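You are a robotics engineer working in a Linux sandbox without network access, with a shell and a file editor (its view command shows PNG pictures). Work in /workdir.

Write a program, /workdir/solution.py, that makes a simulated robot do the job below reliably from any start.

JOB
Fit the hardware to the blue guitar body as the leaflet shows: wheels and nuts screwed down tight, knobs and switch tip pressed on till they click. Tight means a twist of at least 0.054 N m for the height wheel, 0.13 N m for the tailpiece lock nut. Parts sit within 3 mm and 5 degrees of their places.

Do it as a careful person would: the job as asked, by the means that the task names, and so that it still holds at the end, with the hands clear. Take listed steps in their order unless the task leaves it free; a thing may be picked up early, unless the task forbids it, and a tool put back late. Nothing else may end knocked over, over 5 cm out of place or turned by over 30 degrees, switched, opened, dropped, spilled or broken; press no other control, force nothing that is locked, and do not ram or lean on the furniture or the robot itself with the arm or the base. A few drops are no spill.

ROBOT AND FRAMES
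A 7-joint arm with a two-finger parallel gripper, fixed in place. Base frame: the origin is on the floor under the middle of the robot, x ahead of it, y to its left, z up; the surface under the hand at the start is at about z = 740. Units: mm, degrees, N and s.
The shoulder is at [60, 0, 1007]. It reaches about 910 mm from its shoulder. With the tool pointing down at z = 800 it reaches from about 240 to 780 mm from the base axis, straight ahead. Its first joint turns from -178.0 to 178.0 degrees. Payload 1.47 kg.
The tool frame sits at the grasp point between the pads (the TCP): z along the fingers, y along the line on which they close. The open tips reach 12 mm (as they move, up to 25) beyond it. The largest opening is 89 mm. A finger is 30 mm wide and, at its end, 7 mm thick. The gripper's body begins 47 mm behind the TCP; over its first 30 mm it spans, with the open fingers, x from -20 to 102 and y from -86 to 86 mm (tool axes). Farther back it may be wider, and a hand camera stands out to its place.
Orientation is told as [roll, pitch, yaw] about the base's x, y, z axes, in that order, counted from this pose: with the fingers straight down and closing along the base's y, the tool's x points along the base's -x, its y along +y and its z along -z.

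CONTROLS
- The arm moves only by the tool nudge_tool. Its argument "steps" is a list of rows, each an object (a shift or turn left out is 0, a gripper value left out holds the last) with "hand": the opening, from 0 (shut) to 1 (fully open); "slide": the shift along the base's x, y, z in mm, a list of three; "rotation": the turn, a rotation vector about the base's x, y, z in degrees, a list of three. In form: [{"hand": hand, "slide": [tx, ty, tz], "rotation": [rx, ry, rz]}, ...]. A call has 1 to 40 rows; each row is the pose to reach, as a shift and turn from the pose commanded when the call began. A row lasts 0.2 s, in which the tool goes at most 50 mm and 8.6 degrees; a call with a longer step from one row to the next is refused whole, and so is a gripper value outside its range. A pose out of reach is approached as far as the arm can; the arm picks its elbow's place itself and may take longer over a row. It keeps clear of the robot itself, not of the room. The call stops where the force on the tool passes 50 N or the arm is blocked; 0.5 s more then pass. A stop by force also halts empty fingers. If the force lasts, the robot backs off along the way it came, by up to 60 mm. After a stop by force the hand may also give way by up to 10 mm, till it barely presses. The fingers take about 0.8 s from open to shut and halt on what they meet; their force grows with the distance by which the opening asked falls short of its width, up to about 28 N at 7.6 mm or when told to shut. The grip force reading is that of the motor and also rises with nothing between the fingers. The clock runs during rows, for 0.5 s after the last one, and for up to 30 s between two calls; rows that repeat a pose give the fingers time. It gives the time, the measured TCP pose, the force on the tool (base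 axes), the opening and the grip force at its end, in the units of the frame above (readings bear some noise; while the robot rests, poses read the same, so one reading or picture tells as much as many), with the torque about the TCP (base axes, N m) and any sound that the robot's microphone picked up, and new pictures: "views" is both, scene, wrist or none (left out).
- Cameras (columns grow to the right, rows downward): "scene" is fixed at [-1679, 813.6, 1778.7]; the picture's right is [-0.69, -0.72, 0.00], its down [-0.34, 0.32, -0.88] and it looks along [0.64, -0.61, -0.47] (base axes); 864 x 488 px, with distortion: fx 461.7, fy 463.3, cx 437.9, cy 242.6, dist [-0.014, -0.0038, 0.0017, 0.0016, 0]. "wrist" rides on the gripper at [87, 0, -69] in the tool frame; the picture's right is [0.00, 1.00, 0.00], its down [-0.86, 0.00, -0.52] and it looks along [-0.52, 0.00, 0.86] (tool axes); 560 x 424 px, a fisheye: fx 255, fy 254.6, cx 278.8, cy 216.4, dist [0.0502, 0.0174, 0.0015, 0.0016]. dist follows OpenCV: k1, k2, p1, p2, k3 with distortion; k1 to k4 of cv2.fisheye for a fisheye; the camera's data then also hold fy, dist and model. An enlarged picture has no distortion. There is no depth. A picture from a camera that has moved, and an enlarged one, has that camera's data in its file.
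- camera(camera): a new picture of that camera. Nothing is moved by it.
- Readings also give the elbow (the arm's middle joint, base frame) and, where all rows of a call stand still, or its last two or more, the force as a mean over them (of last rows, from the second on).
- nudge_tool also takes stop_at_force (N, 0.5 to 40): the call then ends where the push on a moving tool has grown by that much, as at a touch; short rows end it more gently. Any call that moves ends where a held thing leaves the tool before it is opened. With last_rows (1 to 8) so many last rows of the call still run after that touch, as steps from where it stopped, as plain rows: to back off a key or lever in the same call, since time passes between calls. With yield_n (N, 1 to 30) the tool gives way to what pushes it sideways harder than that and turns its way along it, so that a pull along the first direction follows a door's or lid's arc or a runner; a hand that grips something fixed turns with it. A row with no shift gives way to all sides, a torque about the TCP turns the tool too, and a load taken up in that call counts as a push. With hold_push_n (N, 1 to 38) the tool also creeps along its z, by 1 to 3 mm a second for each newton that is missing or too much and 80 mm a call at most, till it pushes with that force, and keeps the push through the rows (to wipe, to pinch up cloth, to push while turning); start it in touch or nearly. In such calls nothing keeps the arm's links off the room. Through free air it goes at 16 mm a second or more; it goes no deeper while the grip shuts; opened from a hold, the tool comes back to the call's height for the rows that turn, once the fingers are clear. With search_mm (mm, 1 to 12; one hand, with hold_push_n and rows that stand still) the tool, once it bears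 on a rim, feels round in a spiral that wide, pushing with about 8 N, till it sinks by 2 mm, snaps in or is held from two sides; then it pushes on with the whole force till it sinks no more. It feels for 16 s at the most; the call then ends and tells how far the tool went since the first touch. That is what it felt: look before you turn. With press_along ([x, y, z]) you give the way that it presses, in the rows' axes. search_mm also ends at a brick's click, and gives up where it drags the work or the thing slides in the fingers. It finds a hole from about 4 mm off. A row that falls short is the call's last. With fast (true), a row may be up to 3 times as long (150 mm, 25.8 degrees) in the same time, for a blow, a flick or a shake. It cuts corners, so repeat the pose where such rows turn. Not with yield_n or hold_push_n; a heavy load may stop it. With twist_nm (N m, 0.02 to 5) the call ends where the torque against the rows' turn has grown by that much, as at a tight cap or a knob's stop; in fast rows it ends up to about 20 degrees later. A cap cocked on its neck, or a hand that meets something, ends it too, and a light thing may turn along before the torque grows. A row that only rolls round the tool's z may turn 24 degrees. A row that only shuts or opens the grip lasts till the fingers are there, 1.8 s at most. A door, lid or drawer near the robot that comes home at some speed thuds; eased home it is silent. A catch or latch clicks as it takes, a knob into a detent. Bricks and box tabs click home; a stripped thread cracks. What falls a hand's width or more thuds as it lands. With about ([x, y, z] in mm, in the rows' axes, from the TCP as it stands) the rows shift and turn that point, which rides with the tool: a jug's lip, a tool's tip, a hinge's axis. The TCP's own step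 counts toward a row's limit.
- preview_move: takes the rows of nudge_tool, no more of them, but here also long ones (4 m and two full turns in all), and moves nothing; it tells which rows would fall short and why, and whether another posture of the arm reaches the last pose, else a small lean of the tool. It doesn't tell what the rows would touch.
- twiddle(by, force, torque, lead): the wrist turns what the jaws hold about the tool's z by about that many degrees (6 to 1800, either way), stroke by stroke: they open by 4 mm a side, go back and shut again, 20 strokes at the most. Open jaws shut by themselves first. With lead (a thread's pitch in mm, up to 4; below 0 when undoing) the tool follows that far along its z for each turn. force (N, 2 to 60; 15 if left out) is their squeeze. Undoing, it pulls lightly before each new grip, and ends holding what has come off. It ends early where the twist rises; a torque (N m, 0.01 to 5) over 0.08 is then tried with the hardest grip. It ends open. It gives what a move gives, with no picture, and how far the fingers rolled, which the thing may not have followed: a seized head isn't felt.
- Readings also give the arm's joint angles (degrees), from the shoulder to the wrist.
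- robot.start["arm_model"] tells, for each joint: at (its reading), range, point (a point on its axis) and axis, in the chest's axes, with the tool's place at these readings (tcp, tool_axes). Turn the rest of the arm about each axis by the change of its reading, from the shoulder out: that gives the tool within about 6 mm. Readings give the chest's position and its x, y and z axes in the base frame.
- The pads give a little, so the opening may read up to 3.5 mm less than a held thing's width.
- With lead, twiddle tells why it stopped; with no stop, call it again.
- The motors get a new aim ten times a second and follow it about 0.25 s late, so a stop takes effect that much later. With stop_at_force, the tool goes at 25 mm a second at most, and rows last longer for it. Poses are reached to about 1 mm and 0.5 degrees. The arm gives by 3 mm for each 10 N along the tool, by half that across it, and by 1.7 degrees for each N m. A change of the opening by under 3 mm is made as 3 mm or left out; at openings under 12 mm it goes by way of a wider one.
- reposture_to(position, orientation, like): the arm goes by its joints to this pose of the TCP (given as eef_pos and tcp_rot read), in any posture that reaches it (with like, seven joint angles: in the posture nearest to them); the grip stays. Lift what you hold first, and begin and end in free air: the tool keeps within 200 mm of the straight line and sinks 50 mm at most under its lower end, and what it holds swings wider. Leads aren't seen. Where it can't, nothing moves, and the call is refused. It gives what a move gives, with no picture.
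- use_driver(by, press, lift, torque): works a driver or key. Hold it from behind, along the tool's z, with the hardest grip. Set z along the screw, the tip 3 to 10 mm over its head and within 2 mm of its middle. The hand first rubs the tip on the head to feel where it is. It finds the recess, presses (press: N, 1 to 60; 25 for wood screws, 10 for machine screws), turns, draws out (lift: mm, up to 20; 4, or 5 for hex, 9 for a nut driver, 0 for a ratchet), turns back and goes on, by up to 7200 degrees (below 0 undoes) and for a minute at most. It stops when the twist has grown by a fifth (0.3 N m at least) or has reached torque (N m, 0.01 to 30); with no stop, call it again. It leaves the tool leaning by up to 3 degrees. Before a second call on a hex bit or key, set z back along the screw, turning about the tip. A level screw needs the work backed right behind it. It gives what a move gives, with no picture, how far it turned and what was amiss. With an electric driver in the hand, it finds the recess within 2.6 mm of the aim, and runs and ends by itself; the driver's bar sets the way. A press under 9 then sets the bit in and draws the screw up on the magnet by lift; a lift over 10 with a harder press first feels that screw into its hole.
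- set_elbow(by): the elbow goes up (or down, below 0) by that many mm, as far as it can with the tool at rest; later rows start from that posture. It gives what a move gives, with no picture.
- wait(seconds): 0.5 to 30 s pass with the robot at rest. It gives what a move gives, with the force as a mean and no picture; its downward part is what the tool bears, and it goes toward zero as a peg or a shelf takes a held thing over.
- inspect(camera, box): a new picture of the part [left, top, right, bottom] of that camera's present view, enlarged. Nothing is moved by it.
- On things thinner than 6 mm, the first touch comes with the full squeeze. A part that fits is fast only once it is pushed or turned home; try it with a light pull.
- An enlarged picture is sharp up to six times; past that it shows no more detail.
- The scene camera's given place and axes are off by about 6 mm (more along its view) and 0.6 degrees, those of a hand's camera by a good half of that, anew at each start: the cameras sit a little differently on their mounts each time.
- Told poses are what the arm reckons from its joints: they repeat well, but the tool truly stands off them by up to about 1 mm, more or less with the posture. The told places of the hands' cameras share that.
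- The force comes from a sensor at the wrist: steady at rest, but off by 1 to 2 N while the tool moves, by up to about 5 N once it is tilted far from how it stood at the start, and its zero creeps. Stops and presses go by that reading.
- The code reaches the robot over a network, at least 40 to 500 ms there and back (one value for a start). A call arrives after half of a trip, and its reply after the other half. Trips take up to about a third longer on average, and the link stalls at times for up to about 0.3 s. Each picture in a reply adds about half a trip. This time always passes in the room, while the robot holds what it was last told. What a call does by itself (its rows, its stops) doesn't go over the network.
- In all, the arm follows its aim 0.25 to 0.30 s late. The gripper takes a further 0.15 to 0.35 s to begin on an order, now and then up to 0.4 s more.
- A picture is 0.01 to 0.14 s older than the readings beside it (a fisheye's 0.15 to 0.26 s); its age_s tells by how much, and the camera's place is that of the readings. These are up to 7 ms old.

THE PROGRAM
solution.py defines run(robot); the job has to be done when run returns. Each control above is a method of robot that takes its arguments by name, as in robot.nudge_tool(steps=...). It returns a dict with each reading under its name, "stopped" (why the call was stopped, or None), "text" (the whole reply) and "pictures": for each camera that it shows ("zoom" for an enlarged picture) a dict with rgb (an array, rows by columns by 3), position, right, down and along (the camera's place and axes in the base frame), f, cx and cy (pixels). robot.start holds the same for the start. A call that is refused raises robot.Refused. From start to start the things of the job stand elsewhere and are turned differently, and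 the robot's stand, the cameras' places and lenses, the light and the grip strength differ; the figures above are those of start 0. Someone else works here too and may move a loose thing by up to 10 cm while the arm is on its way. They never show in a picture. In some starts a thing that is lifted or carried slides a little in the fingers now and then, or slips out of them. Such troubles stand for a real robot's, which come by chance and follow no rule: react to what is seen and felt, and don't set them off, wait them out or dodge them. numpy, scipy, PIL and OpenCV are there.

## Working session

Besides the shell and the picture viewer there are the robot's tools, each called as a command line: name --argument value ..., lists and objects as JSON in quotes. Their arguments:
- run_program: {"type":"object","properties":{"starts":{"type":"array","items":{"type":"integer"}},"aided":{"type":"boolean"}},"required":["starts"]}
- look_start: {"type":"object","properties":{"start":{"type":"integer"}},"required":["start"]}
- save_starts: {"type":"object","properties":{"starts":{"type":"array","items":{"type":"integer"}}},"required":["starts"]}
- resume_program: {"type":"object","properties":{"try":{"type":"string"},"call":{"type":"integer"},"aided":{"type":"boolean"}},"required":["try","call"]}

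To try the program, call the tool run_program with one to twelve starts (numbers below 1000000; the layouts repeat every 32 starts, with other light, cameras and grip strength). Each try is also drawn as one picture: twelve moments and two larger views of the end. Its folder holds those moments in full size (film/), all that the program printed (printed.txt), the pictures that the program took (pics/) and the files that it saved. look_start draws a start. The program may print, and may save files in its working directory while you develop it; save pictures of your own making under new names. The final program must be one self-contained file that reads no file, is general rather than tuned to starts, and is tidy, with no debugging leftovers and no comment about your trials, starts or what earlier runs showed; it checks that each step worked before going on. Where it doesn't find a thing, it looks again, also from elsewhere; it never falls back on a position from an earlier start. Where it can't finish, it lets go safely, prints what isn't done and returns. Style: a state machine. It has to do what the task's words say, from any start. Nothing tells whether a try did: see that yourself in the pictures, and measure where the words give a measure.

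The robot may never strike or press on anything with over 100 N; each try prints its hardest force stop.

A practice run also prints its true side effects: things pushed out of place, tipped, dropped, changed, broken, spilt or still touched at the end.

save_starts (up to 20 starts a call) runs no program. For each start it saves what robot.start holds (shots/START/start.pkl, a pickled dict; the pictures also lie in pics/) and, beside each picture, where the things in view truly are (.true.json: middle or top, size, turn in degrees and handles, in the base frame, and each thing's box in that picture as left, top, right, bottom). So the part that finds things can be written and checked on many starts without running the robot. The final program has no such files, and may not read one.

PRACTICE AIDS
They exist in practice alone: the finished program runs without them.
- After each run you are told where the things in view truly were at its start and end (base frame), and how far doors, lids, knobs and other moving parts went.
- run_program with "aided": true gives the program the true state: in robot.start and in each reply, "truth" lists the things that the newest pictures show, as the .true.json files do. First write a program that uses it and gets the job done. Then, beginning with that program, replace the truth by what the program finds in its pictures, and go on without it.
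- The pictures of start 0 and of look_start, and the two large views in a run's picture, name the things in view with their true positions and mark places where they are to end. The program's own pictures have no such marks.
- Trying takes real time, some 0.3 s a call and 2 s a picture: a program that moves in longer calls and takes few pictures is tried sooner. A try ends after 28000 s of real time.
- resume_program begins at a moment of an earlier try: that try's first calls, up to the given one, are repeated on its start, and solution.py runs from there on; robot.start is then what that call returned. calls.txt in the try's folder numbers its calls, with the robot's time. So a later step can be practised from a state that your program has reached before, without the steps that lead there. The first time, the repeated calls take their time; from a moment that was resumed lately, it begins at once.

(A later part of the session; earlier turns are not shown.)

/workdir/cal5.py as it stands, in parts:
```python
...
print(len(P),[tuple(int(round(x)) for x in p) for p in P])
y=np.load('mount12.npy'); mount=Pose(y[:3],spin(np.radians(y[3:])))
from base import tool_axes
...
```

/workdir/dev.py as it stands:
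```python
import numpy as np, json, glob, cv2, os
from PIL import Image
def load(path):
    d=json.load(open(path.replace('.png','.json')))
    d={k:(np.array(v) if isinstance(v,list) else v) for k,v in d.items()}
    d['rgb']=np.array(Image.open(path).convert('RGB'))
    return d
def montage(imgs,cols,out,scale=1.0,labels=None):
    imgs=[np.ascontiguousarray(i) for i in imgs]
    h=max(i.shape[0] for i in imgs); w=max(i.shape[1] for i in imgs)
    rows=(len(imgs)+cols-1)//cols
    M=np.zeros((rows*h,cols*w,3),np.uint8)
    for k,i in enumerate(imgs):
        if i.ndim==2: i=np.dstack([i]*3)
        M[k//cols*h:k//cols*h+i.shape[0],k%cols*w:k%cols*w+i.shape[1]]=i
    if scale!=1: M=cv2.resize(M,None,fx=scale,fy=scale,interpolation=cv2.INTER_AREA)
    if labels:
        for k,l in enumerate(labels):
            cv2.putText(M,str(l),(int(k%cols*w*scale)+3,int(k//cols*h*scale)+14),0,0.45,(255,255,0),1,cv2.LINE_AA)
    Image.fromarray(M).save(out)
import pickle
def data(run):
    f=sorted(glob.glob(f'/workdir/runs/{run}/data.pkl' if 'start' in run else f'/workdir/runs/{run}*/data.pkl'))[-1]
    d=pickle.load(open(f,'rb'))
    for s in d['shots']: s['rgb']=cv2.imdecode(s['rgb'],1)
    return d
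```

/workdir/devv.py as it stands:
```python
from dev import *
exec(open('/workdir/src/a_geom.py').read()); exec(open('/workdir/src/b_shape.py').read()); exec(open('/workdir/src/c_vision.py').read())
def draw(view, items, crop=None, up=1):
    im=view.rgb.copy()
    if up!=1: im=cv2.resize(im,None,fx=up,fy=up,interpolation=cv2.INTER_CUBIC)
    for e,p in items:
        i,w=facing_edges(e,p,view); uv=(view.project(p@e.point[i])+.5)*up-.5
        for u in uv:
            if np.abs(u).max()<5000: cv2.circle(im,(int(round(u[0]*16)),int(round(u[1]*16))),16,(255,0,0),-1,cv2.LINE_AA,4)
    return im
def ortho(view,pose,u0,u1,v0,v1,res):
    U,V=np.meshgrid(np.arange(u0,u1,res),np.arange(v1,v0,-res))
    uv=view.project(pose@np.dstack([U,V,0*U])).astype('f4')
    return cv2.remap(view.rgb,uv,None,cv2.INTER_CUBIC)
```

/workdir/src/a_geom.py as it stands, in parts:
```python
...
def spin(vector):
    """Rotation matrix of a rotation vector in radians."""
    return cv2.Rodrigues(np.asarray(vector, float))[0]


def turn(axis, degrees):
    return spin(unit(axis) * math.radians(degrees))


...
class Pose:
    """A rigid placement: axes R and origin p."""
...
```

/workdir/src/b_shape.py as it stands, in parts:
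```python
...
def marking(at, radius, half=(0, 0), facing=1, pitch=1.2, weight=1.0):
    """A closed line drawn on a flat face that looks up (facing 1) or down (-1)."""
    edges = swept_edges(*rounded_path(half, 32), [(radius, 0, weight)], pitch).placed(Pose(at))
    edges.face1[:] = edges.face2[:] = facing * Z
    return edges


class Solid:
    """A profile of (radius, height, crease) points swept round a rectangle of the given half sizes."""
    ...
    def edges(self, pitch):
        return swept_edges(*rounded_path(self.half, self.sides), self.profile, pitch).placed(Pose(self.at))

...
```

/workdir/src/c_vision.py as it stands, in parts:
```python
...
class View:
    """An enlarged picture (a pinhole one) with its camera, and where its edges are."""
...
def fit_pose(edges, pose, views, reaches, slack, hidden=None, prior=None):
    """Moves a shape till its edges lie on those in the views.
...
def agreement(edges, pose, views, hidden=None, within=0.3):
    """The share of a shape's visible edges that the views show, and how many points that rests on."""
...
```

View /tmp/a.png

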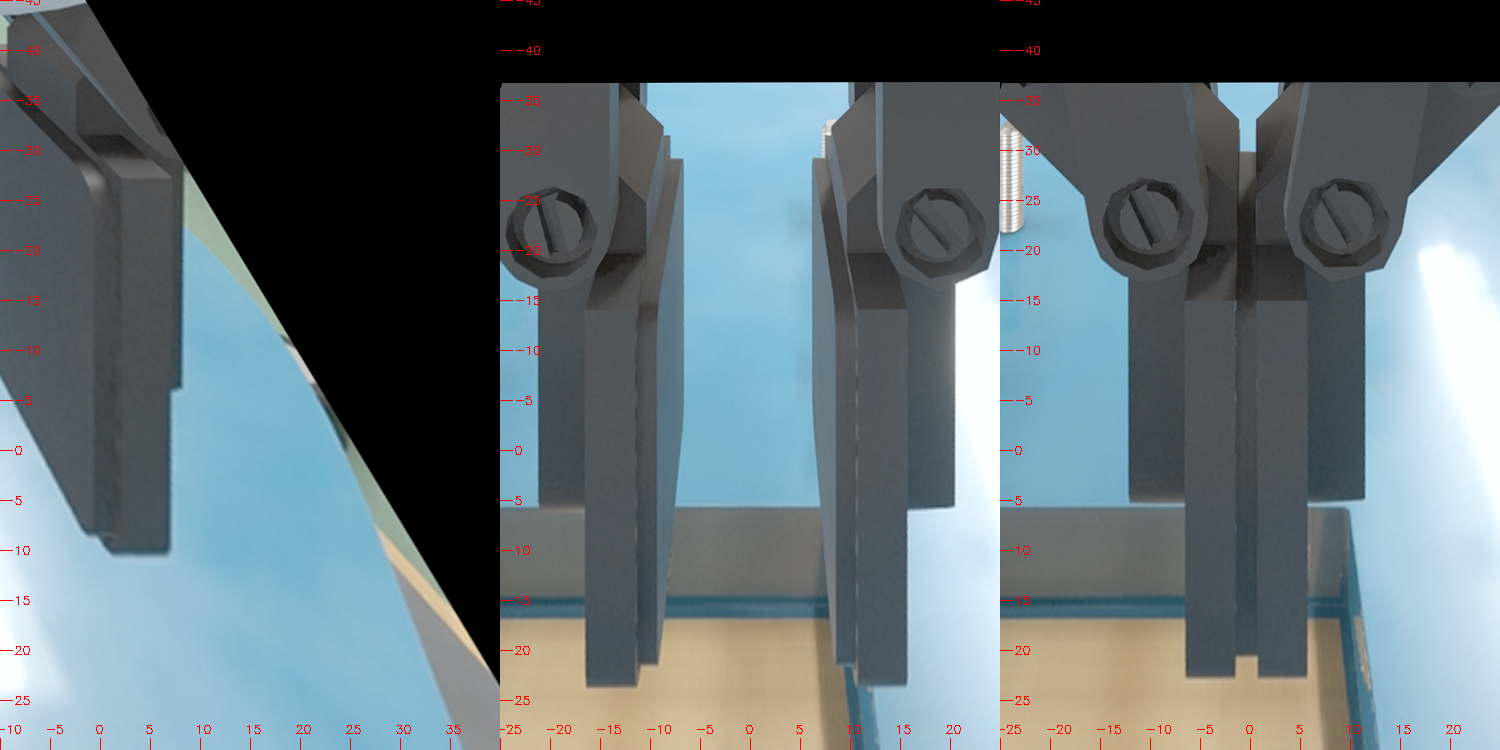

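```bash
cd /workdir
cat > cal6.py <<'E'
from devv import *
np.set_printoptions(precision=2,suppress=True,linewidth=200)
y=np.load('mount12.npy'); mount=Pose(y[:3],spin(np.radians(y[3:])))
S=data('008')['shots']
def poles(z,du,dv,r): 
    e=None
    for i in (-1,1):
        for j in range(6):
            m=marking([i*du,(j-2.5)*dv,z],r); e=m if e is None else e+m
    return e
def sad(x):
    e=None
    for j in range(6):
        m=Solid([(.1,x[0],0),(.1,x[1],1)],(x[2],x[3]),[x[5+j],(j-2.5)*x[4],0],4).edges(1.); e=m if e is None else e+m
    return e
M={
'wheel':([8.9,2.5,7,2.25],lambda x:Solid([(x[0],x[1],1),(x[0],x[2],1)]).edges(1)+marking([0,0,x[2]],x[3]),[311,-340,761],0),
'spacer':([6.5,8,3.3],lambda x:Solid([(x[0],0,1),(x[0],x[1],1)]).edges(1)+marking([0,0,x[1]],x[2]),[368,-395,761],0),
'sring':([17,2,6.5],lambda x:Solid([(x[0],0,1),(x[0],x[1],1)]).edges(1)+marking([0,0,x[1]],x[2]),[336,-465,761],0),
'nut':([8.4,9,7,11],lambda x:Solid([(x[0],0,1),(x[0],x[1],1),(x[2],x[3],1)]).edges(1),[437,-385,753],0),
'amber':([12.5,12,12,11,14,7],lambda x:Solid([(x[0],0,1),(x[1],x[2],1),(x[3],x[4],1)]).edges(1)+marking([0,0,x[4]],x[5]),[274,-402,753],0),
'black':([12.5,12,12,11,14,7],lambda x:Solid([(x[0],0,1),(x[1],x[2],1),(x[3],x[4],1)]).edges(1)+marking([0,0,x[4]],x[5]),[455,-315,753],0),
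'tip':([3.9,4.8,10.5,4.2,14.3,1.5,16,1.9],lambda x:Solid([(x[0],0,1),(x[1],x[2],0),(x[3],x[4],0),(x[5],x[6],0)]).edges(.7)+marking([0,0,0],x[7],facing=-1),[383,-431.7,757.5],None),
'ring':([21,43.5,6.6,19.7,35.3],lambda x:Solid([(2,0,1),(2,x[2],1)],x[:2]).edges(2)+marking([0,0,x[2]],.01,x[3:5],pitch=2),[436,340,761],-90),
'bh':([17,33,26,9,10.2,2.2,26.6],lambda x:Solid([(2,0,1),(2,x[2]-1,1),(1,x[2],1)],x[:2]).edges(2)+poles(x[6],x[3],x[4],x[5]),[551,260,753],-90),
'gh':([17,33,26,9,10.2,2.2,26.6],lambda x:Solid([(2,0,1),(2,x[2]-1,1),(1,x[2],1)],x[:2]).edges(2)+poles(x[6],x[3],x[4],x[5]),[527,368,753],-156),
'tail':([9,41,11,4.2],lambda x:Solid([(x[0],0,1),(x[0],x[2]-1,1),(x[0]-1,x[2],1)],(0,x[1])).edges(2)+marking([0,41,x[2]],x[3])+marking([0,-41,x[2]],x[3]),[321,270,753],-90),
'bridge':([10,13.5,1.6,3.9,10.3,0,0,0,0,0,0,6.3,37,2.8],lambda x:Solid([(x[11],0,1),(x[11],x[0]-.6,1),(x[11]-.6,x[0],1)],(0,x[12])).edges(2)+marking([0,37,x[0]],x[13])+marking([0,-37,x[0]],x[13])+sad(x),[319,354,753],31)}
ims=[]
for k,(x,fn,p,yaw) in M.items():
    x=np.array(x,float); V=[View(s,mount) for s in S if s['tag']==k]
    pose=Pose(p,turn(Z,yaw) if yaw is not None else turn(Z,-175)@turn(Y,90))
    e=fn(x); sl=np.array([3,3,.3,.01,.01,3]) if k!='tip' else np.array([3,3,1,3,3,10])
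    pose=fit_pose(e,pose,V,[2,2,1.5,1,1,.5],sl); P=[fit_pose(e,pose,[v],[1,.5,.5],np.array([.5,.5,.01,.01,.01,.01])) for v in V]
    sc=lambda x:sum(agreement(fn(x),p,[v],within=wi)[0] for p,v in zip(P,V))
    for st,wi in ((.6,.4),(.3,.25),(.3,.2),(.15,.15),(.07,.1)):
        best=sc(x)
        for i in range(len(x)):
            for d in (st,-st):
                while True:
                    y=x.copy(); y[i]+=d; s=sc(y)
                    if s>best+1e-3: x,best=y,s
                    else: break
        e=fn(x); P=[fit_pose(e,p,[v],[.5,.3],np.array([.5,.5,.01,.01,.01,.3])) for p,v in zip(P,V)]
    print(k,x,[p.p for p in P],round(best/len(V),2))
    v=V[-1]; im=draw(v,[(e,P[-1])]); ims.append(im[70:490,70:490] if k not in('tail','bridge','ring') else cv2.resize(im,(420,420),interpolation=3))
montage(ims,4,'/tmp/a.png',1)
E
time python3 cal6.py
```

```text
wheel [8.9  2.51 6.69 2.32] [array([ 311.3 , -340.31,  760.88]), array([ 311.29, -340.43,  760.88])] 0.41
spacer [6.5  7.33 3.3 ] [array([ 368.46, -395.33,  760.99]), array([ 368.15, -395.34,  760.99])] 0.82
sring [17.   2.   6.5] [array([ 336.37, -465.52,  760.82]), array([ 336.67, -465.73,  760.82])] 0.77
nut [ 7.73  8.93  7.   11.  ] [array([ 437.19, -385.35,  753.03]), array([ 437.29, -385.17,  753.03])] 0.67
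amber [12.51 11.85 12.53 10.63 14.    7.  ] [array([ 274.23, -402.42,  753.14]), array([ 274.39, -402.24,  753.14])] 0.87
black [12.58 10.73 12.   11.82 12.87  7.  ] [array([ 455.31, -315.3 ,  752.99]), array([ 455.49, -315.14,  752.99])] 0.63
tip [ 3.83  5.03 11.33  3.97 14.83  2.03 16.15  2.2 ] [array([ 383.46, -432.02,  757.33]), array([ 383.48, -432.09,  757.33])] 0.66
ring [21.   43.43  6.67 19.4  35.3 ] [array([435.17, 339.79, 760.79]), array([435.25, 340.01, 760.79])] 0.73
bh [17.   32.92 26.07  9.    9.98  2.42 26.6 ] [array([550.56, 260.47, 753.19]), array([550.38, 260.28, 753.19])] 0.67
gh [16.18 33.   24.95  9.08 10.05  2.28 26.  ] [array([526.56, 368.2 , 752.91])] 0.71
tail [ 9.   41.3  11.15  4.2 ] [array([320.81, 269.63, 752.71]), array([320.58, 270.  , 752.71])] 0.51
bridge [ 9.78 13.28 -0.05  3.6  10.37 -0.45 -0.3   0.6  -0.3   0.   -0.3   6.3  36.63  2.65] [array([318.63, 353.93, 752.92]), array([318.5 , 354.06, 752.92])] 0.67
real	0m17.270s
user	0m17.271s
sys	0m0.116s
```

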